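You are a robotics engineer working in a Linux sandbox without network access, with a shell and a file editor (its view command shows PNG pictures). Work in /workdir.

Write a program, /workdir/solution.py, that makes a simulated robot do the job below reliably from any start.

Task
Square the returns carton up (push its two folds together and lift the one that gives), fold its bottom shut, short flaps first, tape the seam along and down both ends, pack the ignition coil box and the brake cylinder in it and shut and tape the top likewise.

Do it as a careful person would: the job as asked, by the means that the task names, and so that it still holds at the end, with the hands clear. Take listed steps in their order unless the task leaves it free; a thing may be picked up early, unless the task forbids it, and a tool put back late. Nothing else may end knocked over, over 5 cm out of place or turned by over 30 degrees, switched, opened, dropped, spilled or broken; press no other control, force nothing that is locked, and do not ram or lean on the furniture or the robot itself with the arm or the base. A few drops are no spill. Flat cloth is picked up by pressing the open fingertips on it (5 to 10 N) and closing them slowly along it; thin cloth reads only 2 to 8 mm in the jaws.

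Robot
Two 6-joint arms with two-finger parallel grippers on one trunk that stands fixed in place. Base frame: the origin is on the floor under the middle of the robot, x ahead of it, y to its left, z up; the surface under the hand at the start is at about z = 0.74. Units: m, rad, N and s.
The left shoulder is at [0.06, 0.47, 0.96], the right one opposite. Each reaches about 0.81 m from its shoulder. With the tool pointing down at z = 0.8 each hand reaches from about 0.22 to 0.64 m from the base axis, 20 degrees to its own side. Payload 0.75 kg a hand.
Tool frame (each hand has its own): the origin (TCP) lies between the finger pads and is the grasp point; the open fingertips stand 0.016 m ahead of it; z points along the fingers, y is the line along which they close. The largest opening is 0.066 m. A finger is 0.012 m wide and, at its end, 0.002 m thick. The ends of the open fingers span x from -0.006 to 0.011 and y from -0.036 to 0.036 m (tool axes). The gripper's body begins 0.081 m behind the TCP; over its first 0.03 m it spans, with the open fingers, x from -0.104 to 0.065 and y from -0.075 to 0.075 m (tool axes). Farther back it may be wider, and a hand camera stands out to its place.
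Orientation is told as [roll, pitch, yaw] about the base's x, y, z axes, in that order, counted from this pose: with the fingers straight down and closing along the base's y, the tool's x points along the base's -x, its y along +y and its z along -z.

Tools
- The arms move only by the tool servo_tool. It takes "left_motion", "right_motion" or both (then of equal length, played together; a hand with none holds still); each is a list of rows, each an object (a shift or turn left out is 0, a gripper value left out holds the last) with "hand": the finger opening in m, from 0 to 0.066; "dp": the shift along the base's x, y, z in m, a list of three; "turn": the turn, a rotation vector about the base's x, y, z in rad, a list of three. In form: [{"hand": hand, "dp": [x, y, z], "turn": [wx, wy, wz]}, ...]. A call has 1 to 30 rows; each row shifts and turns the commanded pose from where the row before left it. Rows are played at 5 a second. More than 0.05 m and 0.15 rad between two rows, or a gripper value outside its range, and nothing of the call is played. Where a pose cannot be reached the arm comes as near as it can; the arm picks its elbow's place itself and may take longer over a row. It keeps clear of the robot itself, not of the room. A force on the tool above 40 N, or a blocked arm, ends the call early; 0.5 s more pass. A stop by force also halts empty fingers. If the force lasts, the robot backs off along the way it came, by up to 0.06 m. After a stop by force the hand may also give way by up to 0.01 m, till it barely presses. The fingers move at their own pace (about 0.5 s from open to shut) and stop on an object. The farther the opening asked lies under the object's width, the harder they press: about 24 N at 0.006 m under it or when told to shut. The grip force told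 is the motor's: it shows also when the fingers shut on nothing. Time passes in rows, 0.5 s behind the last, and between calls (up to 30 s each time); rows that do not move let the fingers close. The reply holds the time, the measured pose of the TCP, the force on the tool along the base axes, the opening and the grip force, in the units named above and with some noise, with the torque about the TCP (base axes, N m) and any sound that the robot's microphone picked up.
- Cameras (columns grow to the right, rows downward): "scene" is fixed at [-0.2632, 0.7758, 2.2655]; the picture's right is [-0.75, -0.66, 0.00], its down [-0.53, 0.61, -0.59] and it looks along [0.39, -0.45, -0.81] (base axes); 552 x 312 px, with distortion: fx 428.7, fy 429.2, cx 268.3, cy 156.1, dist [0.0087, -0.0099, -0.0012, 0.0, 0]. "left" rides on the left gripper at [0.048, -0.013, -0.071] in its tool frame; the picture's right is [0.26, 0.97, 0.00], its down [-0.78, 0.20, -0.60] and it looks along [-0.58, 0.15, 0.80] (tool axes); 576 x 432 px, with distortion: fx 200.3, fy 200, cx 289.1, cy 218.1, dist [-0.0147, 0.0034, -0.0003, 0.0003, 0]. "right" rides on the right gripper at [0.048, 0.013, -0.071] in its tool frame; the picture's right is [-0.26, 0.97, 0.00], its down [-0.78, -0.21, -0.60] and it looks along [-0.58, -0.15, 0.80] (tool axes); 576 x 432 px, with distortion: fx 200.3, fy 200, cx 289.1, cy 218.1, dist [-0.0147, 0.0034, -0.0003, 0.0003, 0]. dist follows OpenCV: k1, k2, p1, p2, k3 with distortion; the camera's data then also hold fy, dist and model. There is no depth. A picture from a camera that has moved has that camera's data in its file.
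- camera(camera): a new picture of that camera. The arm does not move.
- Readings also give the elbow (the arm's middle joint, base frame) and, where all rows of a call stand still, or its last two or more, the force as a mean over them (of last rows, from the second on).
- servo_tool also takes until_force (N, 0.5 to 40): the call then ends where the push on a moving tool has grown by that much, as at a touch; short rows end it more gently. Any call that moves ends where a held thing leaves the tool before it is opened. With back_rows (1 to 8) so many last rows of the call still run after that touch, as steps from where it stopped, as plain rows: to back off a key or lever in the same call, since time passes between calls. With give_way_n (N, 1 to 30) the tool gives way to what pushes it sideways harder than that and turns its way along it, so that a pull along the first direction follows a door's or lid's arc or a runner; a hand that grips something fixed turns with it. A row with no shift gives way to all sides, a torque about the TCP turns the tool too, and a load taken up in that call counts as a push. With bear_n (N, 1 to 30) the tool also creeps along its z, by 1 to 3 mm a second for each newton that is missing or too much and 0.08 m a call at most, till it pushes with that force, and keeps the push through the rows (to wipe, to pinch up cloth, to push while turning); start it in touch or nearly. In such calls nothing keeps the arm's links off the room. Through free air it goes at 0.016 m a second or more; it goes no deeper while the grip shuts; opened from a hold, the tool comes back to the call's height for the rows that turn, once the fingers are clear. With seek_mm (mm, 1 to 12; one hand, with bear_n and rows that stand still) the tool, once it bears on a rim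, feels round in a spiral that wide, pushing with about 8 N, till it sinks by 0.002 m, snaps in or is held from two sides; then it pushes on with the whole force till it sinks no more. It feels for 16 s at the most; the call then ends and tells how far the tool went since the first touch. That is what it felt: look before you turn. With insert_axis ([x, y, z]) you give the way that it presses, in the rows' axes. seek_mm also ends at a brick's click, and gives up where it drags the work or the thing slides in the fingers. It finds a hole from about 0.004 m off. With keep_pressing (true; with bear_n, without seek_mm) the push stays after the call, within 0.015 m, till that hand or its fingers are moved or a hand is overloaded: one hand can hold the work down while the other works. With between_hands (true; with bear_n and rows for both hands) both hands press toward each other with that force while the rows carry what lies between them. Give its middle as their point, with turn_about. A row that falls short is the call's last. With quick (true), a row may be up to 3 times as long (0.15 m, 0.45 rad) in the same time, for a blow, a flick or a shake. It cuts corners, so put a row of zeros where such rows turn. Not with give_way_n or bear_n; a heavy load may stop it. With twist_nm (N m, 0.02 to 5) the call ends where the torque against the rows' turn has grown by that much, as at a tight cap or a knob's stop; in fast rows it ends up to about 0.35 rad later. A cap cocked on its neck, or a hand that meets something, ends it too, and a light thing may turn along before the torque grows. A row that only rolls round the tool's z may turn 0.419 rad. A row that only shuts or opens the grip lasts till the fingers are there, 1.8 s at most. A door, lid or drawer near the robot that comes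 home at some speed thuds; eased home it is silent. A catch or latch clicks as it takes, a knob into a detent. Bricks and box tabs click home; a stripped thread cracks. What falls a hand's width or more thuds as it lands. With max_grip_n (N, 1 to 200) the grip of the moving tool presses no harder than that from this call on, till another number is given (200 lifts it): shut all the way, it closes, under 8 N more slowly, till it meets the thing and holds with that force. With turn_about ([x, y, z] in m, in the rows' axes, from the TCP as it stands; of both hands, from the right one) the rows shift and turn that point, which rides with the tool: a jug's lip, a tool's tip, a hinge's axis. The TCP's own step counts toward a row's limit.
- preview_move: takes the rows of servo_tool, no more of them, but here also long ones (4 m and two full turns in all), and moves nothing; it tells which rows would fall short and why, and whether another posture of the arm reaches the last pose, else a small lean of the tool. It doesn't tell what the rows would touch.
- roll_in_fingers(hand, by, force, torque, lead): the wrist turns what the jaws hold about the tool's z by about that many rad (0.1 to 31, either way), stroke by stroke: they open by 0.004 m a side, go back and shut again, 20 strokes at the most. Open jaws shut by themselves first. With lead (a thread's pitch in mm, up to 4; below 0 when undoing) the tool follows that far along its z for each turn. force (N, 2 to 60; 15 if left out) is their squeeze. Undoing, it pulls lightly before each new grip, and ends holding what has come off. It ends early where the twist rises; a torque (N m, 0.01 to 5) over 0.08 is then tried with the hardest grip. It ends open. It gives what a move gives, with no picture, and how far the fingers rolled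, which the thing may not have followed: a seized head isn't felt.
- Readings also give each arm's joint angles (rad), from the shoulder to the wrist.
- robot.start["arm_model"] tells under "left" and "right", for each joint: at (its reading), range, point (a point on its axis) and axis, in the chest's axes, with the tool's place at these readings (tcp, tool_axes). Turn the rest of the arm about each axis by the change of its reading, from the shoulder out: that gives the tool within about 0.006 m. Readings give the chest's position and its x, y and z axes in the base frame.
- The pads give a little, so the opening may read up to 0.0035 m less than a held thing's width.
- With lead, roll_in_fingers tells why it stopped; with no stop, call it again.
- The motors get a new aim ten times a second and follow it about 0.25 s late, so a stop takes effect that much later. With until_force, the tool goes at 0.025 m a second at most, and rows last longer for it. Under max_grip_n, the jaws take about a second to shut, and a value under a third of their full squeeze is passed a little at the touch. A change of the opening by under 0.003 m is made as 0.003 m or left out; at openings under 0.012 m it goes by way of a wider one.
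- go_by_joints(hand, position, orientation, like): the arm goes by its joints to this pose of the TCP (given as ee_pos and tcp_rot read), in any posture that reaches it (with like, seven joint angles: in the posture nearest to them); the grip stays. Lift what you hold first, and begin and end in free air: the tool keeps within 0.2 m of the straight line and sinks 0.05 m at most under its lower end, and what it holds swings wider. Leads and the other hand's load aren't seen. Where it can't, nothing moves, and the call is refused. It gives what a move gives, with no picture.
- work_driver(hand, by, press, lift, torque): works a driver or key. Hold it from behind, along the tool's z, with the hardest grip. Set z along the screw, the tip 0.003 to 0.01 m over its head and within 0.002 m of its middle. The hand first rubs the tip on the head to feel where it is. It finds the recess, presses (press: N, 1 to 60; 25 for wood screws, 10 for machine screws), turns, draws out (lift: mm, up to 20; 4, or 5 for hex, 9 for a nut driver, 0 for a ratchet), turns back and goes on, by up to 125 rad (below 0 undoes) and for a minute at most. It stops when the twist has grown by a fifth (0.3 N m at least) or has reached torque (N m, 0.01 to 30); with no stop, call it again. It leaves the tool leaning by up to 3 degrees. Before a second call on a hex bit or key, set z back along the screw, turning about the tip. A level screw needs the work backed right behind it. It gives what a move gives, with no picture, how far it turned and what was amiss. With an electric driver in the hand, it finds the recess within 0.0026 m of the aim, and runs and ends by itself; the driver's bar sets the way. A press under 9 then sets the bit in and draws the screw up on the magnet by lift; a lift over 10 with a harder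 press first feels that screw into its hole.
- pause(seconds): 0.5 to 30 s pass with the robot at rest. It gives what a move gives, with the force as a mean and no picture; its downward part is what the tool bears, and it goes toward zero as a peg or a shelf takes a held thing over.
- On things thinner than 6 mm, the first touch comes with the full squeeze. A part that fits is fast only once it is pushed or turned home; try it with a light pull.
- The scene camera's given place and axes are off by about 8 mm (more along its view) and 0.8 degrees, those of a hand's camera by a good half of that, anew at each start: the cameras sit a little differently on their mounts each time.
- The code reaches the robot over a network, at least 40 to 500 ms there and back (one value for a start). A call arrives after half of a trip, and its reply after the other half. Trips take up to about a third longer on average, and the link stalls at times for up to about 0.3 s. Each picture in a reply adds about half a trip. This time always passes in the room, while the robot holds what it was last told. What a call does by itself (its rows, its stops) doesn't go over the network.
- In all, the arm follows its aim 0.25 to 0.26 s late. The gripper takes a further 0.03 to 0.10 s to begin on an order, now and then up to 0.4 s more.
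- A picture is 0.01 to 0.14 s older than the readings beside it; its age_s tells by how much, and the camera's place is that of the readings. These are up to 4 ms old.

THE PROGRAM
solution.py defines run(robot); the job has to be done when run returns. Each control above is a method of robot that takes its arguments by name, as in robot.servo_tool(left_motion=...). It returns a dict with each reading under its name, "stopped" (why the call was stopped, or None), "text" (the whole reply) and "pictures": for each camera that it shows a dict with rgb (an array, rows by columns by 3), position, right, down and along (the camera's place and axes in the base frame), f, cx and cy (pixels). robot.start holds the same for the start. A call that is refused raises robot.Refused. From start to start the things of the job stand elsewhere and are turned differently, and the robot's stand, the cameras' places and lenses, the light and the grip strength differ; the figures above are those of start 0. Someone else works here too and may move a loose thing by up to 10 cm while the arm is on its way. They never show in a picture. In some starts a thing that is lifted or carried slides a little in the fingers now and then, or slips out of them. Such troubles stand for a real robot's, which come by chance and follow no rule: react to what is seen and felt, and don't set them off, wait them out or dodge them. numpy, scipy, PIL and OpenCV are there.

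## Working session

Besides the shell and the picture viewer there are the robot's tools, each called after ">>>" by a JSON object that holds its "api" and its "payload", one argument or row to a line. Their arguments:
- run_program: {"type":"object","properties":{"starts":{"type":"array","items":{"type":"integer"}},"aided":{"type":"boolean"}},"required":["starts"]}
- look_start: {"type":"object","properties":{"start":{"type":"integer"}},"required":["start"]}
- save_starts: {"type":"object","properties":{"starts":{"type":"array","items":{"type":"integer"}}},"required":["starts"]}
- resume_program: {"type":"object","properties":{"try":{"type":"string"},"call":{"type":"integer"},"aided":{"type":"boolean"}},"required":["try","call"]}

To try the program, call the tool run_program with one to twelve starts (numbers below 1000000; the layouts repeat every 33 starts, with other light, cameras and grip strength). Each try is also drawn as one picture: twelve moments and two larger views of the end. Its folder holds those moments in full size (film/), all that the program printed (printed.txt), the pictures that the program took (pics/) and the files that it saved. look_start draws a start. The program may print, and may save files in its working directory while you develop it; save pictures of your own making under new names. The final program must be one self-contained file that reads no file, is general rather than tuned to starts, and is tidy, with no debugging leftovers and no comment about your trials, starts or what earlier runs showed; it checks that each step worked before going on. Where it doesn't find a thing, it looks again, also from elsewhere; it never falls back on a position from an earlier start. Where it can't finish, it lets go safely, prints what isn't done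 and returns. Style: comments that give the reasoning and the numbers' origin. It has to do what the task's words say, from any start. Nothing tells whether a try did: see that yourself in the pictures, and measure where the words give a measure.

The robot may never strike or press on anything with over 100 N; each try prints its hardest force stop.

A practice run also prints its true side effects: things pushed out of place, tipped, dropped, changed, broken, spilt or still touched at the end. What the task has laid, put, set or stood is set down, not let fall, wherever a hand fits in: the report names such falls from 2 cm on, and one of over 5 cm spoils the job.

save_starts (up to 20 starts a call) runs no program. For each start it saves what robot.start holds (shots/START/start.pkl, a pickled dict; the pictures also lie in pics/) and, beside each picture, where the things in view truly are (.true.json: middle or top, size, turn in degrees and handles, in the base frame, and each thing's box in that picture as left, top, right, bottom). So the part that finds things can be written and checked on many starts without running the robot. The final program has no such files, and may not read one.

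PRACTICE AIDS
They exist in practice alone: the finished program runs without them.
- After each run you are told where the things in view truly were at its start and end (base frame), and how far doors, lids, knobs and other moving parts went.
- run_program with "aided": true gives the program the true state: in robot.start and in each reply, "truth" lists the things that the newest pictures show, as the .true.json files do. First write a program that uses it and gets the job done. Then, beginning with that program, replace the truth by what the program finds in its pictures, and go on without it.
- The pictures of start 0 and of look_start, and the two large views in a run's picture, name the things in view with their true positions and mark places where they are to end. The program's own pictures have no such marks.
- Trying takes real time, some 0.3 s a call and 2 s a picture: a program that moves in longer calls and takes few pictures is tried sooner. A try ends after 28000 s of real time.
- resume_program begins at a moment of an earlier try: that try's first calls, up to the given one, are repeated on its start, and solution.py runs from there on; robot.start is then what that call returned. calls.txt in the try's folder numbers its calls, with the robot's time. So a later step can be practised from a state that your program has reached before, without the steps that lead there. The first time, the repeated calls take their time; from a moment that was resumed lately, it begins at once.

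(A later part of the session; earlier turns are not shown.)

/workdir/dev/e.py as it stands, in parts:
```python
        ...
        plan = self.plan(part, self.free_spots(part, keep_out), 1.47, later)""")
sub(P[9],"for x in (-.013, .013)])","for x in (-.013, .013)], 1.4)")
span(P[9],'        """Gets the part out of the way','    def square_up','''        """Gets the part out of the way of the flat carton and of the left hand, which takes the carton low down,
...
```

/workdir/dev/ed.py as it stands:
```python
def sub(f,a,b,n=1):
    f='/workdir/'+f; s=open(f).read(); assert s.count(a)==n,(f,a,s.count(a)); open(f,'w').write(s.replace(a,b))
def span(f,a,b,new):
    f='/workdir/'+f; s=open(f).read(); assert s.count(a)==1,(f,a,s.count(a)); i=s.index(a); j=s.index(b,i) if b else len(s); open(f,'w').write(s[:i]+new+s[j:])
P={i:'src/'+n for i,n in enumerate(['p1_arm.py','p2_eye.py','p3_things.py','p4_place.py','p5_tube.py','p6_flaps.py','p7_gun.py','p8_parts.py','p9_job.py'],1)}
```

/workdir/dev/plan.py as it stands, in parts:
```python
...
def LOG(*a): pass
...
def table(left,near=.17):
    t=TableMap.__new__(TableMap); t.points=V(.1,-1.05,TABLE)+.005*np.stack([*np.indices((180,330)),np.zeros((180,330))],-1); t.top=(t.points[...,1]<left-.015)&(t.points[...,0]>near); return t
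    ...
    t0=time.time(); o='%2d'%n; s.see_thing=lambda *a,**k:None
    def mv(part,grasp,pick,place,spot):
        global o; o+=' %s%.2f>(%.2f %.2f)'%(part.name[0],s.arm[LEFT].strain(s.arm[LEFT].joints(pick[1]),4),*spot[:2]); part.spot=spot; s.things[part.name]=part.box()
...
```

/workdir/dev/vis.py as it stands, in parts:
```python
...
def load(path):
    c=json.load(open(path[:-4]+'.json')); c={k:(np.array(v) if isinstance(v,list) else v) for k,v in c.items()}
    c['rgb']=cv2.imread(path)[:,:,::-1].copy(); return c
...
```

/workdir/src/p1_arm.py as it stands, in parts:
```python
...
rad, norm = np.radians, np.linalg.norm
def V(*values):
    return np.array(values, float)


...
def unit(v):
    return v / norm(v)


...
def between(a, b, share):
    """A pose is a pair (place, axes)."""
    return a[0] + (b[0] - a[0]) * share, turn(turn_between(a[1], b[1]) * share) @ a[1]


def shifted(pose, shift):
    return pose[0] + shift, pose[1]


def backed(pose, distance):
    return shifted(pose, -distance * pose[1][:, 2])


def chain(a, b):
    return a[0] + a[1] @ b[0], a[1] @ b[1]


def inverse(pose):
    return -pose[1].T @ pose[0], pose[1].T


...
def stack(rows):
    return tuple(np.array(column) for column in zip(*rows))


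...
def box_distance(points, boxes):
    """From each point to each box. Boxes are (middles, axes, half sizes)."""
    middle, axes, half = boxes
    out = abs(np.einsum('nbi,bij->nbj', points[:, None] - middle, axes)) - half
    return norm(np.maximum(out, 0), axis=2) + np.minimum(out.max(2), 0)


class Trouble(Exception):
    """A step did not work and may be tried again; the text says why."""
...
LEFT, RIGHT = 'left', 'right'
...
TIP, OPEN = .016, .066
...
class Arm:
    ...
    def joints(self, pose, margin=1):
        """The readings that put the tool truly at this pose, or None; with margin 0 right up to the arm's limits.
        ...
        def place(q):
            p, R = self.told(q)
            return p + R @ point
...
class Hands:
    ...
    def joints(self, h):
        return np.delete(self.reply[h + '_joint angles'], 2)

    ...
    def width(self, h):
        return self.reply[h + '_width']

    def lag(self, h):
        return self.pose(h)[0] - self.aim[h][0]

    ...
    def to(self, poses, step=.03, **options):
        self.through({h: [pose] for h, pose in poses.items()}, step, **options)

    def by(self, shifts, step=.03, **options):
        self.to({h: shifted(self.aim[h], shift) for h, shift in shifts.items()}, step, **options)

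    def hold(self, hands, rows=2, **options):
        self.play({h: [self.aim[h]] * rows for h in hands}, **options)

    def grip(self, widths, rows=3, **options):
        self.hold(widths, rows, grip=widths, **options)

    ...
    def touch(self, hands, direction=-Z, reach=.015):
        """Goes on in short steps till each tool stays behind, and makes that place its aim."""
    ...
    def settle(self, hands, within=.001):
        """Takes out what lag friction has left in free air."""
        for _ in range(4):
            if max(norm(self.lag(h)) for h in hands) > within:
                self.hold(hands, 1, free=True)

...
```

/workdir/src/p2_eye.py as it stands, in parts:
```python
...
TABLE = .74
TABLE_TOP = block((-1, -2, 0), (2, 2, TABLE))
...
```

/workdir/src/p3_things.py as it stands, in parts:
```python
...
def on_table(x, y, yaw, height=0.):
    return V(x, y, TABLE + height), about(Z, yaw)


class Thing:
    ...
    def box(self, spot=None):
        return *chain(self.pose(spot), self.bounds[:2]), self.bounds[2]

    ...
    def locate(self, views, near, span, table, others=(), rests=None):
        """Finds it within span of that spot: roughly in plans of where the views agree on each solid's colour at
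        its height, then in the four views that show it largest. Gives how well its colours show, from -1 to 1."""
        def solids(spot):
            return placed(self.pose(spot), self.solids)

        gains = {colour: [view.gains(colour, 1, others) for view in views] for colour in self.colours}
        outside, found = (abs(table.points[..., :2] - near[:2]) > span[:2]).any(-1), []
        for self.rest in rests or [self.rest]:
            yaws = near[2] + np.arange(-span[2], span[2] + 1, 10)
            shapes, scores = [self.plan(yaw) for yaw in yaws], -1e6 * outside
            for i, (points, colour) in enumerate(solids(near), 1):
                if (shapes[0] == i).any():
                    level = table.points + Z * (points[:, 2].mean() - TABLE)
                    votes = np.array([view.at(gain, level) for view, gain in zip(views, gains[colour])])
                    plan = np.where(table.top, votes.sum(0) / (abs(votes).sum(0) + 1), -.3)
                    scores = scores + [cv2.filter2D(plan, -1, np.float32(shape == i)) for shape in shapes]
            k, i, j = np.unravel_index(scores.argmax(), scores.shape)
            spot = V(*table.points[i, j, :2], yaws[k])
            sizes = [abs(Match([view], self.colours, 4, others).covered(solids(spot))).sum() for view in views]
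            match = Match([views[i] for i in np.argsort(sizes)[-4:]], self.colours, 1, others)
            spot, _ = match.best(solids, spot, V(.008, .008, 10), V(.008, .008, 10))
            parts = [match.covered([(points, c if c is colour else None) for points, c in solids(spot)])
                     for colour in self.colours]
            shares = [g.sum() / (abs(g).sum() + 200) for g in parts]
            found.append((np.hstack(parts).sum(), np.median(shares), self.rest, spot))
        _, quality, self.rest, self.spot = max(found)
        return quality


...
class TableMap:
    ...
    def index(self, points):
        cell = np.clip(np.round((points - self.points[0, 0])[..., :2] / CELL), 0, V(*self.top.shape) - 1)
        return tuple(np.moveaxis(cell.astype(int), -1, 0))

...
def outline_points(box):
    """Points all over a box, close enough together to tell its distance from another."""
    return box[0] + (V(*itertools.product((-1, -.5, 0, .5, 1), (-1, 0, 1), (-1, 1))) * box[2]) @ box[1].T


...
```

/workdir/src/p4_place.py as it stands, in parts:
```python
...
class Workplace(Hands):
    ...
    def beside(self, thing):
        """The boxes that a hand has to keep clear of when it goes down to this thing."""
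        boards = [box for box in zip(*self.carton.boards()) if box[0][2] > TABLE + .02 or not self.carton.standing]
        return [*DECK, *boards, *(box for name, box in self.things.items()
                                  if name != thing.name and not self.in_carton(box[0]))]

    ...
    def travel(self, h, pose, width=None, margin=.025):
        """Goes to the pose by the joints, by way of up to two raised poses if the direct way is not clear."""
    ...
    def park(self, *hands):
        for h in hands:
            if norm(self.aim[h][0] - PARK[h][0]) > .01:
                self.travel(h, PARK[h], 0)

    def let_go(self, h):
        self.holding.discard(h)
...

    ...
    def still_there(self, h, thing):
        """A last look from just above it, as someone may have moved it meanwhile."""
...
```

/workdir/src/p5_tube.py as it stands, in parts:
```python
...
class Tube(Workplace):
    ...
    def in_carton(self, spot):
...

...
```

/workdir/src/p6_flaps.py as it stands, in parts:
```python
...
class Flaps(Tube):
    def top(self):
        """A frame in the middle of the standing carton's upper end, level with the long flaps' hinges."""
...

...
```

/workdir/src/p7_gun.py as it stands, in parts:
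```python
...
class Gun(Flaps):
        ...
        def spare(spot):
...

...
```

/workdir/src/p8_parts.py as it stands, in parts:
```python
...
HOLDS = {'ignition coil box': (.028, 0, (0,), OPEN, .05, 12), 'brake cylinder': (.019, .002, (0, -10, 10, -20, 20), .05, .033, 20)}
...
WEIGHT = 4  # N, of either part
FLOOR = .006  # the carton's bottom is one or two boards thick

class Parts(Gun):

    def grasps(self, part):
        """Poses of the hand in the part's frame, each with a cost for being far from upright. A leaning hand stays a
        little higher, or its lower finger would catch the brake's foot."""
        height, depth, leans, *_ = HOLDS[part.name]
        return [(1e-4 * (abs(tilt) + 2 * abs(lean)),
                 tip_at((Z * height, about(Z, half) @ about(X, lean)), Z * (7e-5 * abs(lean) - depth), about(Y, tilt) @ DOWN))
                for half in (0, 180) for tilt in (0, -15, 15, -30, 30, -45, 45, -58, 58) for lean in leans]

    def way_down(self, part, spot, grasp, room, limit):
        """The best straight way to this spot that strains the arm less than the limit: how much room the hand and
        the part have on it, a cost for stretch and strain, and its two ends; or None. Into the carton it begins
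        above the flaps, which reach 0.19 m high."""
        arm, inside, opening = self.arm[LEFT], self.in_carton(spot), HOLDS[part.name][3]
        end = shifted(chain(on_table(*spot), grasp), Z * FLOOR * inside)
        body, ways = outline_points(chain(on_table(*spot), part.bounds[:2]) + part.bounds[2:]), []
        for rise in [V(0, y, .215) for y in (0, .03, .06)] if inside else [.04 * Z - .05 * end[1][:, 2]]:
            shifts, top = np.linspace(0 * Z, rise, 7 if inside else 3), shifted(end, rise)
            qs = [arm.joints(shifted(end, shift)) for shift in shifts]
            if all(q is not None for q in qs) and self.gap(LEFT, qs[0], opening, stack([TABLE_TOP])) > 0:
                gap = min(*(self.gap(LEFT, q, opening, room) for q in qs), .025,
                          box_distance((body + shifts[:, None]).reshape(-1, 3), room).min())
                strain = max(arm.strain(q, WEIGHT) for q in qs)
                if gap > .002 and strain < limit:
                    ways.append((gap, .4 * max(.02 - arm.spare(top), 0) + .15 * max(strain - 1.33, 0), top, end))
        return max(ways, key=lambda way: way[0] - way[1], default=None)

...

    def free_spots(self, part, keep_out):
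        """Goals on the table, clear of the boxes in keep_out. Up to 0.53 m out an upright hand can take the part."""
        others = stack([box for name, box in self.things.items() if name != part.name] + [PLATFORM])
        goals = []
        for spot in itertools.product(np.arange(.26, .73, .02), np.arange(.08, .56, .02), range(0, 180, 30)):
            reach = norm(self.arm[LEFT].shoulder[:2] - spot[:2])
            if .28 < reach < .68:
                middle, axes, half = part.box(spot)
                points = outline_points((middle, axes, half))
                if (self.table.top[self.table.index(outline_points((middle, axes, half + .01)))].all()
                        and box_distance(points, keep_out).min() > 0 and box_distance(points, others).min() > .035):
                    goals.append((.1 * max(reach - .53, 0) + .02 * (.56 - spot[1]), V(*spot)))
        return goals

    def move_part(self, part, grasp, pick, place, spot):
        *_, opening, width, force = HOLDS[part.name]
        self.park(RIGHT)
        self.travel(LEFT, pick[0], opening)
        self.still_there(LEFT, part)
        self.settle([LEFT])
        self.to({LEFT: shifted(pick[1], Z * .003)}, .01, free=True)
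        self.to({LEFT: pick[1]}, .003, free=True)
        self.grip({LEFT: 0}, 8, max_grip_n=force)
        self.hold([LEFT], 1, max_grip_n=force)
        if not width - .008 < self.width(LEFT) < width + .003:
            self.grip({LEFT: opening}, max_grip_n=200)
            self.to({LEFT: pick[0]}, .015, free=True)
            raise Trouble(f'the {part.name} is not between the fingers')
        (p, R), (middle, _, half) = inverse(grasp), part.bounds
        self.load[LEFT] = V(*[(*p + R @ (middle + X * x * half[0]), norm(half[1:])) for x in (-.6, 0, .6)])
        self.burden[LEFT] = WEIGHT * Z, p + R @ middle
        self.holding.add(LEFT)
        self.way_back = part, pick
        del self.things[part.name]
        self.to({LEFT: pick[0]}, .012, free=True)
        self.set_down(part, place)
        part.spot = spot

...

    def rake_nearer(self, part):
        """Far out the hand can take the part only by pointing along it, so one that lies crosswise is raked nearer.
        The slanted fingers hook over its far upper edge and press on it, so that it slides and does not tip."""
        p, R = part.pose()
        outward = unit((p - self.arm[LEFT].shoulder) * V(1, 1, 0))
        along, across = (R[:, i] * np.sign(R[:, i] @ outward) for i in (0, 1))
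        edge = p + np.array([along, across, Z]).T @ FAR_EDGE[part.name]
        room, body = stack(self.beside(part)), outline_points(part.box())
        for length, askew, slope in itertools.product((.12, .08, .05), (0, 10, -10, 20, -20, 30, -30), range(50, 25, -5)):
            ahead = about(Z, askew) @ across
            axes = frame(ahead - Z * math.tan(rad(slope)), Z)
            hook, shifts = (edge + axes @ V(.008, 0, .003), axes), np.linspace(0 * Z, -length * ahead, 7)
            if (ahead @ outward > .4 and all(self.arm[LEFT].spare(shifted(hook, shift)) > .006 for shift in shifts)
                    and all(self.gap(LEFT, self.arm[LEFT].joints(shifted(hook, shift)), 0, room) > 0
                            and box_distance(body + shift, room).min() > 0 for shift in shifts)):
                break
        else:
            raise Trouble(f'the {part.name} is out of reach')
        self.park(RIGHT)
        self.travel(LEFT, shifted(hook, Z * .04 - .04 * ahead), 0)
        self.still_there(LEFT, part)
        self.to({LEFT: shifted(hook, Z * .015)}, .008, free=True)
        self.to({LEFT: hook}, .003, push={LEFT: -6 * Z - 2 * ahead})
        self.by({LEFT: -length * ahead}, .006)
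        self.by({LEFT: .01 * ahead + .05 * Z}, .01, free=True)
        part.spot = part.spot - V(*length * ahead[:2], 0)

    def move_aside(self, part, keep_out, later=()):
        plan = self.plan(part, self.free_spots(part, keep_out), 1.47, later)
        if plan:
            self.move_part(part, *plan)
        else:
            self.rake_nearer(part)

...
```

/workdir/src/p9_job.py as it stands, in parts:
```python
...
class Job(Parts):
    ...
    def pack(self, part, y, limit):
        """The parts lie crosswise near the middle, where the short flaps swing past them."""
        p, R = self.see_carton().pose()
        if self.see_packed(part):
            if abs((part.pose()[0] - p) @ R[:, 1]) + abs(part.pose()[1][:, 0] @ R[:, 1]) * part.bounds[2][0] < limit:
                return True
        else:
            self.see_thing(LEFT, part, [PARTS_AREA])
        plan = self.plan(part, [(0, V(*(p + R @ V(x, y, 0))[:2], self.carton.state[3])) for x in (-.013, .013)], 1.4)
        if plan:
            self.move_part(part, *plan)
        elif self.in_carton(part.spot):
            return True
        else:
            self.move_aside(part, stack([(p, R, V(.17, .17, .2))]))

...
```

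```bash
cd /workdir/dev && python3 - <<'EOF'
from ed import *
sub(P[3],"""            found.append((np.hstack(parts).sum(), np.median(shares), self.rest, spot))
""","""            if table.top[table.index(outline_points(self.box(spot)))].mean() > .25:  # the floor is grey too
                found.append((np.hstack(parts).sum(), np.median(shares), self.rest, spot))
""")
sub(P[3],"self.rest, self.spot = max(found)","self.rest, self.spot = max(found, default=(0, -1, self.rest, near))")
sub(P[8],"(1e-4 * (abs(tilt) + 2 * abs(lean)),","(1e-4 * abs(tilt) + 3e-5 * lean ** 2,")
span(P[8],"    def way_down(self","    def free_spots",'''    def room_for(self, part, grasp, poses, room):
        """How much room the hand and the part have at these poses of the hand; below 0 if one is out of reach."""
        qs, body = [self.arm[LEFT].joints(pose) for pose in poses], outline_points(part.bounds)
        if any(q is None for q in qs):
            return -1
        points = np.vstack([p + body @ R.T for p, R in (chain(pose, inverse(grasp)) for pose in poses)])
        return min(*(self.gap(LEFT, q, HOLDS[part.name][3], room) for q in qs), box_distance(points, room).min())

    def strain(self, *poses):
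        return max(self.arm[LEFT].strain(self.arm[LEFT].joints(pose), WEIGHT) for pose in poses)

    def way_down(self, part, spot, grasp, room):
        """The best straight way to this spot: how much room there is on it, a cost for stretch and strain, and its
        two ends; or None. Into the carton it begins above the flaps, which reach 0.19 m high."""
        arm, inside, ways = self.arm[LEFT], self.in_carton(spot), []
        end = shifted(chain(on_table(*spot), grasp), Z * FLOOR * inside)
        if (q := arm.joints(end)) is None or self.gap(LEFT, q, HOLDS[part.name][3], stack([TABLE_TOP])) < 0:
            return None
        for rise in [V(0, y, .215) for y in (0, .03, .06)] if inside else [.04 * Z - .05 * end[1][:, 2]]:
            poses = [shifted(end, shift) for shift in np.linspace(rise, 0 * Z, 7 if inside else 3)]
            if (gap := self.room_for(part, grasp, poses, room)) > .002:
                cost = .4 * max(.02 - arm.spare(poses[0]), 0) + .15 * max(self.strain(*poses) - 1.33, 0)
                ways.append((min(gap, .018), cost, poses[0], end))
        return max(ways, key=lambda way: way[0] - way[1], default=None)

    def way_up(self, part, grasp, way, room):
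        """The way down, drawn toward the shoulder till the arm has the strength to lift the part; or None."""
        inward = unit((self.arm[LEFT].shoulder - way[1][0]) * V(1, 1, 0))
        for length in np.arange(0, .15, .02):
            drawn = [shifted(pose, length * inward) for pose in way]
            if length and self.room_for(part, grasp, drawn, room) < .002:
                return None
            if self.strain(*drawn) < (1.36 if length else 1.4):
                return drawn

    def plan(self, part, goals, later=()):
        """The ways down to the part, up with it and down to the best of the goals (cost, spot), all with one and the
        same grasp; or None. The last way also keeps clear of the boxes in later, so that the part can be fetched once
        they are there."""
        now, then, picks = stack(self.beside(part)), stack([*self.beside(part), *later]), []
        for cost, grasp in self.grasps(part):
            if (pick := self.way_down(part, part.spot, grasp, now)) and (lift := self.way_up(part, grasp, pick[2:], now)):
                picks.append((pick[0], cost + pick[1], grasp, pick[2:], lift))
        best, found = -1, None
        for (price, spot), (gap, cost, grasp, pick, lift) in itertools.product(sorted(goals, key=lambda goal: goal[0]), picks):
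            if gap - cost - price > best and (place := self.way_down(part, spot, grasp, then)) and self.strain(*place[2:]) < 1.4:
                score = min(gap, place[0]) - cost - place[1] - price
                if score > best:
                    best, found = score, (grasp, pick, lift, place[2:], spot)
        LOG('  plan', part.name, part.spot, found and '%s %.4f %s %s' % (found[4], best, np.round(found[0][1][:, 2], 2), V(*[self.strain(*w) for w in found[1:4]]).round(2)))
        return found

''')
span(P[8],"    def move_part(self","    def rake_nearer",'''    def take_part(self, part, way):
        """Goes down the last 4 cm in short legs, so that a finger that meets the part does not press hard on it."""
        *_, opening, width, force = HOLDS[part.name]
        self.park(RIGHT)
        self.travel(LEFT, way[0], opening)
        for height in np.linspace(.04, 0, 6):
            self.to({LEFT: above(way, height)}, .008, free=True)
            if height == .04:
                self.still_there(LEFT, part)
                self.settle([LEFT])
            elif self.lag(LEFT)[2] > .006:
                raise Trouble(f'a finger has met the {part.name}')
        for higher in (.003, 0):
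            self.grip({LEFT: 0}, 8, max_grip_n=force)
            self.hold([LEFT], 1, max_grip_n=force)
            if not higher or self.width(LEFT) < width + .001:
                break
            self.grip({LEFT: opening}, max_grip_n=200)  # a finger has caught the brake's foot
            self.to({LEFT: backed(way[1], higher)}, free=True)
        if abs(self.width(LEFT) - width) > .008:
            self.grip({LEFT: opening}, max_grip_n=200)
            self.to({LEFT: way[0]}, .015, free=True)
            raise Trouble(f'the {part.name} is not between the fingers')

    def move_part(self, part, grasp, pick, lift, place, spot):
        self.take_part(part, pick)
        (p, R), (middle, _, half) = inverse(grasp), part.bounds
        self.load[LEFT] = V(*[(*p + R @ (middle + X * x * half[0]), norm(half[1:])) for x in (-.6, 0, .6)])
        self.holding.add(LEFT)
        self.way_back = lift
        del self.things[part.name]
        self.by({LEFT: lift[1][0] - pick[1][0]}, .008)
        self.burden[LEFT] = WEIGHT * Z, p + R @ middle
        self.to({LEFT: lift[0]}, .012, free=True)
        self.set_down(place)
        part.spot = spot

    def set_down(self, way):
        self.travel(LEFT, way[0])
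        self.to({LEFT: above(way, .02)}, .012, free=True)
        self.to({LEFT: shifted(way[1], Z * .014)}, .004, free=True)
        self.release(.03)
        self.to({LEFT: way[0]}, .015, free=True)

    def release(self, reach):
        """Lowers the part till it bears, which may be early if it has slid in the fingers. Where no touch is felt
        within reach, it has been sliding back up in them."""
        self.settle([LEFT])
        with contextlib.suppress(Trouble):
            self.touch([LEFT], reach=reach)
        self.let_go(LEFT)
        self.grip({LEFT: min(OPEN, self.width(LEFT) + .012)}, 4, max_grip_n=200)

    def retreat(self):
        """A part that is still in the hand goes back to where it was taken, or else straight down."""
        super().retreat()
        with contextlib.suppress(Trouble):
            if LEFT in self.holding:
                self.set_down(self.way_back)
        with contextlib.suppress(Trouble):
            if LEFT in self.holding:
                self.release(self.aim[LEFT][0][2] - TABLE - .02)
                self.by({LEFT: Z * .06}, .015, free=True)

''')
sub(P[8],"""class Parts(Gun):
""",'''def above(way, height):
    """The pose on a way down (top, end) that is this high above its end."""
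    return between(way[1], way[0], height / (way[0][0] - way[1][0])[2])


class Parts(Gun):
''')
sub(P[8],"self.free_spots(part, keep_out), 1.47, later)","self.free_spots(part, keep_out), later)")
sub(P[9],"for x in (-.013, .013)], 1.4)","for x in (-.013, .013)])")
EOF
sed -i 's/def mv(part,grasp,pick,place,spot)/def mv(part,grasp,pick,lift,place,spot)/; s/o+=. %s%.2f>(%.2f %.2f).%(part.name\[0\],/o+=" %s%d,%d~%.2f>(%.2f %.2f)"%(part.name[0],np.degrees(np.arcsin(abs(grasp[1][0,2]))),np.degrees(np.arctan(abs(grasp[1][1,2]\/grasp[1][2,2])))+.5,/' plan.py; cat fake.py | head -40; time python3 plan.py | grep -v '^  plan'
```

```text
"""Kinematic stand-in for the robot: checks code paths and reach offline."""
from env import *
class Fake:
    def __init__(s,n=0):
        s.start=start(n); s.q={h:np.delete(s.start[h+'_joint angles'],2) for h in SIDE}; s.arm={h:Arm(h) for h in SIDE}
        s.cmd={h:s.arm[h].told(s.q[h]-s.arm[h].give(s.q[h])[0]) for h in SIDE}; s.w={h:.066 for h in SIDE}; s.t=0; s.calls=0
    def reply(s):
        r={'stopped':None,'text':'','t':s.t}; s.calls+=1
        for h in SIDE: r[h+'_joint angles']=np.insert(s.q[h],2,0); r[h+'_width']=s.w[h]; r[h+'_contact_force']=r[h+'_torque']=[0,0,0]
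        return r
    def servo_tool(s,**kw):
        for h in SIDE:
            for row in kw.get(h+'_motion',[]):
                s.cmd[h]=s.cmd[h][0]+row['dp'],turn(row['turn'])@s.cmd[h][1]; s.w[h]=row.get('hand',s.w[h]); s.t+=.2
            q=s.arm[h].joints(s.cmd[h])
            if q is not None: s.q[h]=q+s.arm[h].give(q)[0]
        return s.reply()
    def camera(s,camera):
        r=s.reply(); r['pictures']={camera:s.start['pictures'][camera]}; return r

 0 i0,0~0.98>(0.34 0.38) b0,0~0.99>(0.48 0.38) || b0,10~1.02>(0.32 -0.04) i0,0~0.69>(0.32 0.01) 3s
 1 b0,0~0.96>(0.50 0.36) || b0,10~1.07>(0.32 -0.04) i0,0~1.33>(0.35 0.01) 2s
 2 i0,0~1.29>(0.48 0.26) || b14,10~1.40>(0.32 -0.04) i0,0~1.12>(0.32 0.01) 2s
 3 b0,0~1.02>(0.50 0.26) || b0,10~1.14>(0.32 -0.04) SWINGi i14,0~1.38>(0.32 0.01) 3s
 4 b0,0~1.06>(0.48 0.28) || b0,10~1.05>(0.32 -0.04) i14,0~1.35>(0.32 0.01) 2s
 5 b29,10~0.95>(0.66 0.22) || b14,10~1.45>(0.35 -0.04) i14,0~1.34>(0.35 0.01) 2s
 6 || b0,10~0.91>(0.32 -0.04) i0,0~1.29>(0.32 0.01) 1s
 7 i0,0~1.19>(0.52 0.32) b0,0~0.81>(0.50 0.22) || b0,10~1.18>(0.32 -0.04) i0,0~1.16>(0.32 0.01) 3s
 8 i0,0~0.85>(0.52 0.28) b14,0~1.26>(0.52 0.16) || b0,10~1.28>(0.32 -0.04) i0,0~1.19>(0.32 0.01) 3s
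 9 || b0,10~1.37>(0.35 -0.04) i58,0~1.36>(0.28 0.28) i0,0~0.69>(0.32 0.01) 1s
10 b14,0~0.89>(0.64 0.30) || b14,10~1.35>(0.32 -0.04) i0,0~1.11>(0.35 0.01) 2s
11 b0,0~0.98>(0.54 0.32) || b0,10~1.19>(0.35 -0.04) i14,0~1.40>(0.35 0.01) 2s
12 i0,0~0.83>(0.52 0.32) b0,0~1.15>(0.50 0.22) || b0,10~1.18>(0.32 -0.04) i0,0~1.16>(0.32 0.01) 3s
13 i0,0~1.03>(0.52 0.34) b0,0~0.85>(0.50 0.24) || b0,10~1.16>(0.32 -0.04) i0,0~1.14>(0.32 0.01) 3s
14 || b0,10~1.15>(0.35 -0.04) SWINGi i0,0~1.28>(0.35 0.01) 1s
15 b0,0~1.09>(0.50 0.24) || b0,10~1.16>(0.32 -0.04) i58,0~1.42>(0.44 0.24) i0,0~1.06>(0.32 0.01) 2s
16 i14,0~1.29>(0.58 0.30) b14,0~1.01>(0.54 0.18) || b0,10~1.29>(0.32 -0.04) i0,0~1.31>(0.32 0.01) 3s
17 b0,0~1.06>(0.50 0.34) || b0,10~1.08>(0.32 -0.04) i45,0~1.34>(0.32 0.34) i0,0~0.69>(0.32 0.01) 3s
18 b0,0~0.90>(0.34 0.44) || b0,10~0.67>(0.32 -0.04) i0,0~1.34>(0.32 0.01) 2s
19 i0,0~1.04>(0.52 0.30) b0,0~0.83>(0.52 0.20) || b0,10~1.25>(0.32 -0.04) i0,0~1.17>(0.32 0.01) 3s
20 i0,0~1.23>(0.52 0.34) b0,0~0.91>(0.50 0.24) || b0,10~1.16>(0.32 -0.04) i0,0~1.14>(0.32 0.01) 3s
21 b45,10~1.11>(0.62 0.20) || b58,10~1.37>(0.28 0.22) b0,10~0.75>(0.32 -0.04) i0,0~1.26>(0.32 0.01) 3s
22 b0,0~1.05>(0.50 0.34) || b0,10~1.08>(0.32 -0.04) i14,0~1.42>(0.35 0.01) 2s
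23 b0,0~0.84>(0.34 0.38) || b0,10~0.69>(0.35 -0.04) SWINGi i0,0~1.41>(0.35 0.01) 2s
24 b0,0~0.73>(0.48 0.44) || b0,10~1.01>(0.32 -0.04) i0,0~0.67>(0.32 0.01) 2s
25 b29,0~1.09>(0.66 0.30) || b14,10~1.39>(0.35 -0.04) i0,0~1.32>(0.32 0.01) 2s
26 i0,0~0.92>(0.50 0.20) || b29,0~1.39>(0.28 0.24) b0,10~0.72>(0.32 -0.04) i0,0~1.24>(0.32 0.01) 2s
27 || b0,10~1.37>(0.32 -0.04) SWINGi i0,0~1.36>(0.32 0.01) 1s
28 b0,0~0.98>(0.48 0.22) || b0,10~1.12>(0.32 -0.04) i14,0~1.38>(0.32 0.01) 2s
29 b45,10~1.13>(0.50 0.16) || b14,0~1.21>(0.30 0.30) b0,10~0.67>(0.32 -0.04) i14,0~1.30>(0.35 0.01) 4s
30 b29,10~0.88>(0.64 0.22) || b14,10~1.41>(0.35 -0.04) i14,0~1.32>(0.35 0.01) 2s
31 b0,0~1.14>(0.50 0.28) || b0,10~1.13>(0.32 -0.04) i14,0~1.37>(0.35 0.01) 2s
32 i0,0~1.19>(0.52 0.26) || SWINGb b0,10~1.24>(0.32 -0.04) i0,0~1.21>(0.32 0.01) 2s
real	1m15.732s
user	1m14.476s
sys	0m0.203s
```

```bash
cd /workdir; wc -l src/*.py; ls dev
```

```text
   370 src/p1_arm.py
   280 src/p2_eye.py
   172 src/p3_things.py
   261 src/p4_place.py
   203 src/p5_tube.py
    85 src/p6_flaps.py
   276 src/p7_gun.py
   201 src/p8_parts.py
   184 src/p9_job.py
  2032 total
a.py
b.py
b.sh
bot.py
c.py
c1.py
c2.py
c3.py
c4.py
cal.pkl
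col.py
crop.py
d.py
dbg.py
dry.py
e.py
e1.py
e2.py
e3.py
ed.py
edges.json
env.py
eye.py
f.sh
fake.py
go.sh
gunlib.py
harness.py
kin.py
l.sh
lat.py
lib.py
lifts.py
m1.py
m2.py
m3.py
m4.py
m5.py
m6.py
m7.py
mk.py
mo.py
mont.py
picks.py
pics.py
plan.py
r.py
rec.py
show.sh
slips.py
sq0.py
t1.py
t10.py
t11.py
t12.py
t13.py
t14.py
t15.py
t16.py
t17.py
t18.py
t19.py
t2.py
t20.py
t21.py
t22.py
t23.py
t24.py
t25.py
t26.py
t27.py
t28.py
t29.py
t3.py
t30.py
t31.py
t32.py
t33.py
t4.py
t40.py
t41.py
t42.py
t43.py
t44.py
t45.py
t5.py
t6.py
t7.py
t8.py
t9.py
t_f.py
t_flat.py
t_g.py
t_gun.py
t_h.py
t_i.py
t_j.py
t_k.py
t_loc.py
t_m.py
t_s.py
up.py
v.py
vis.py
w.py
x1.py
x2.py
z.py
```

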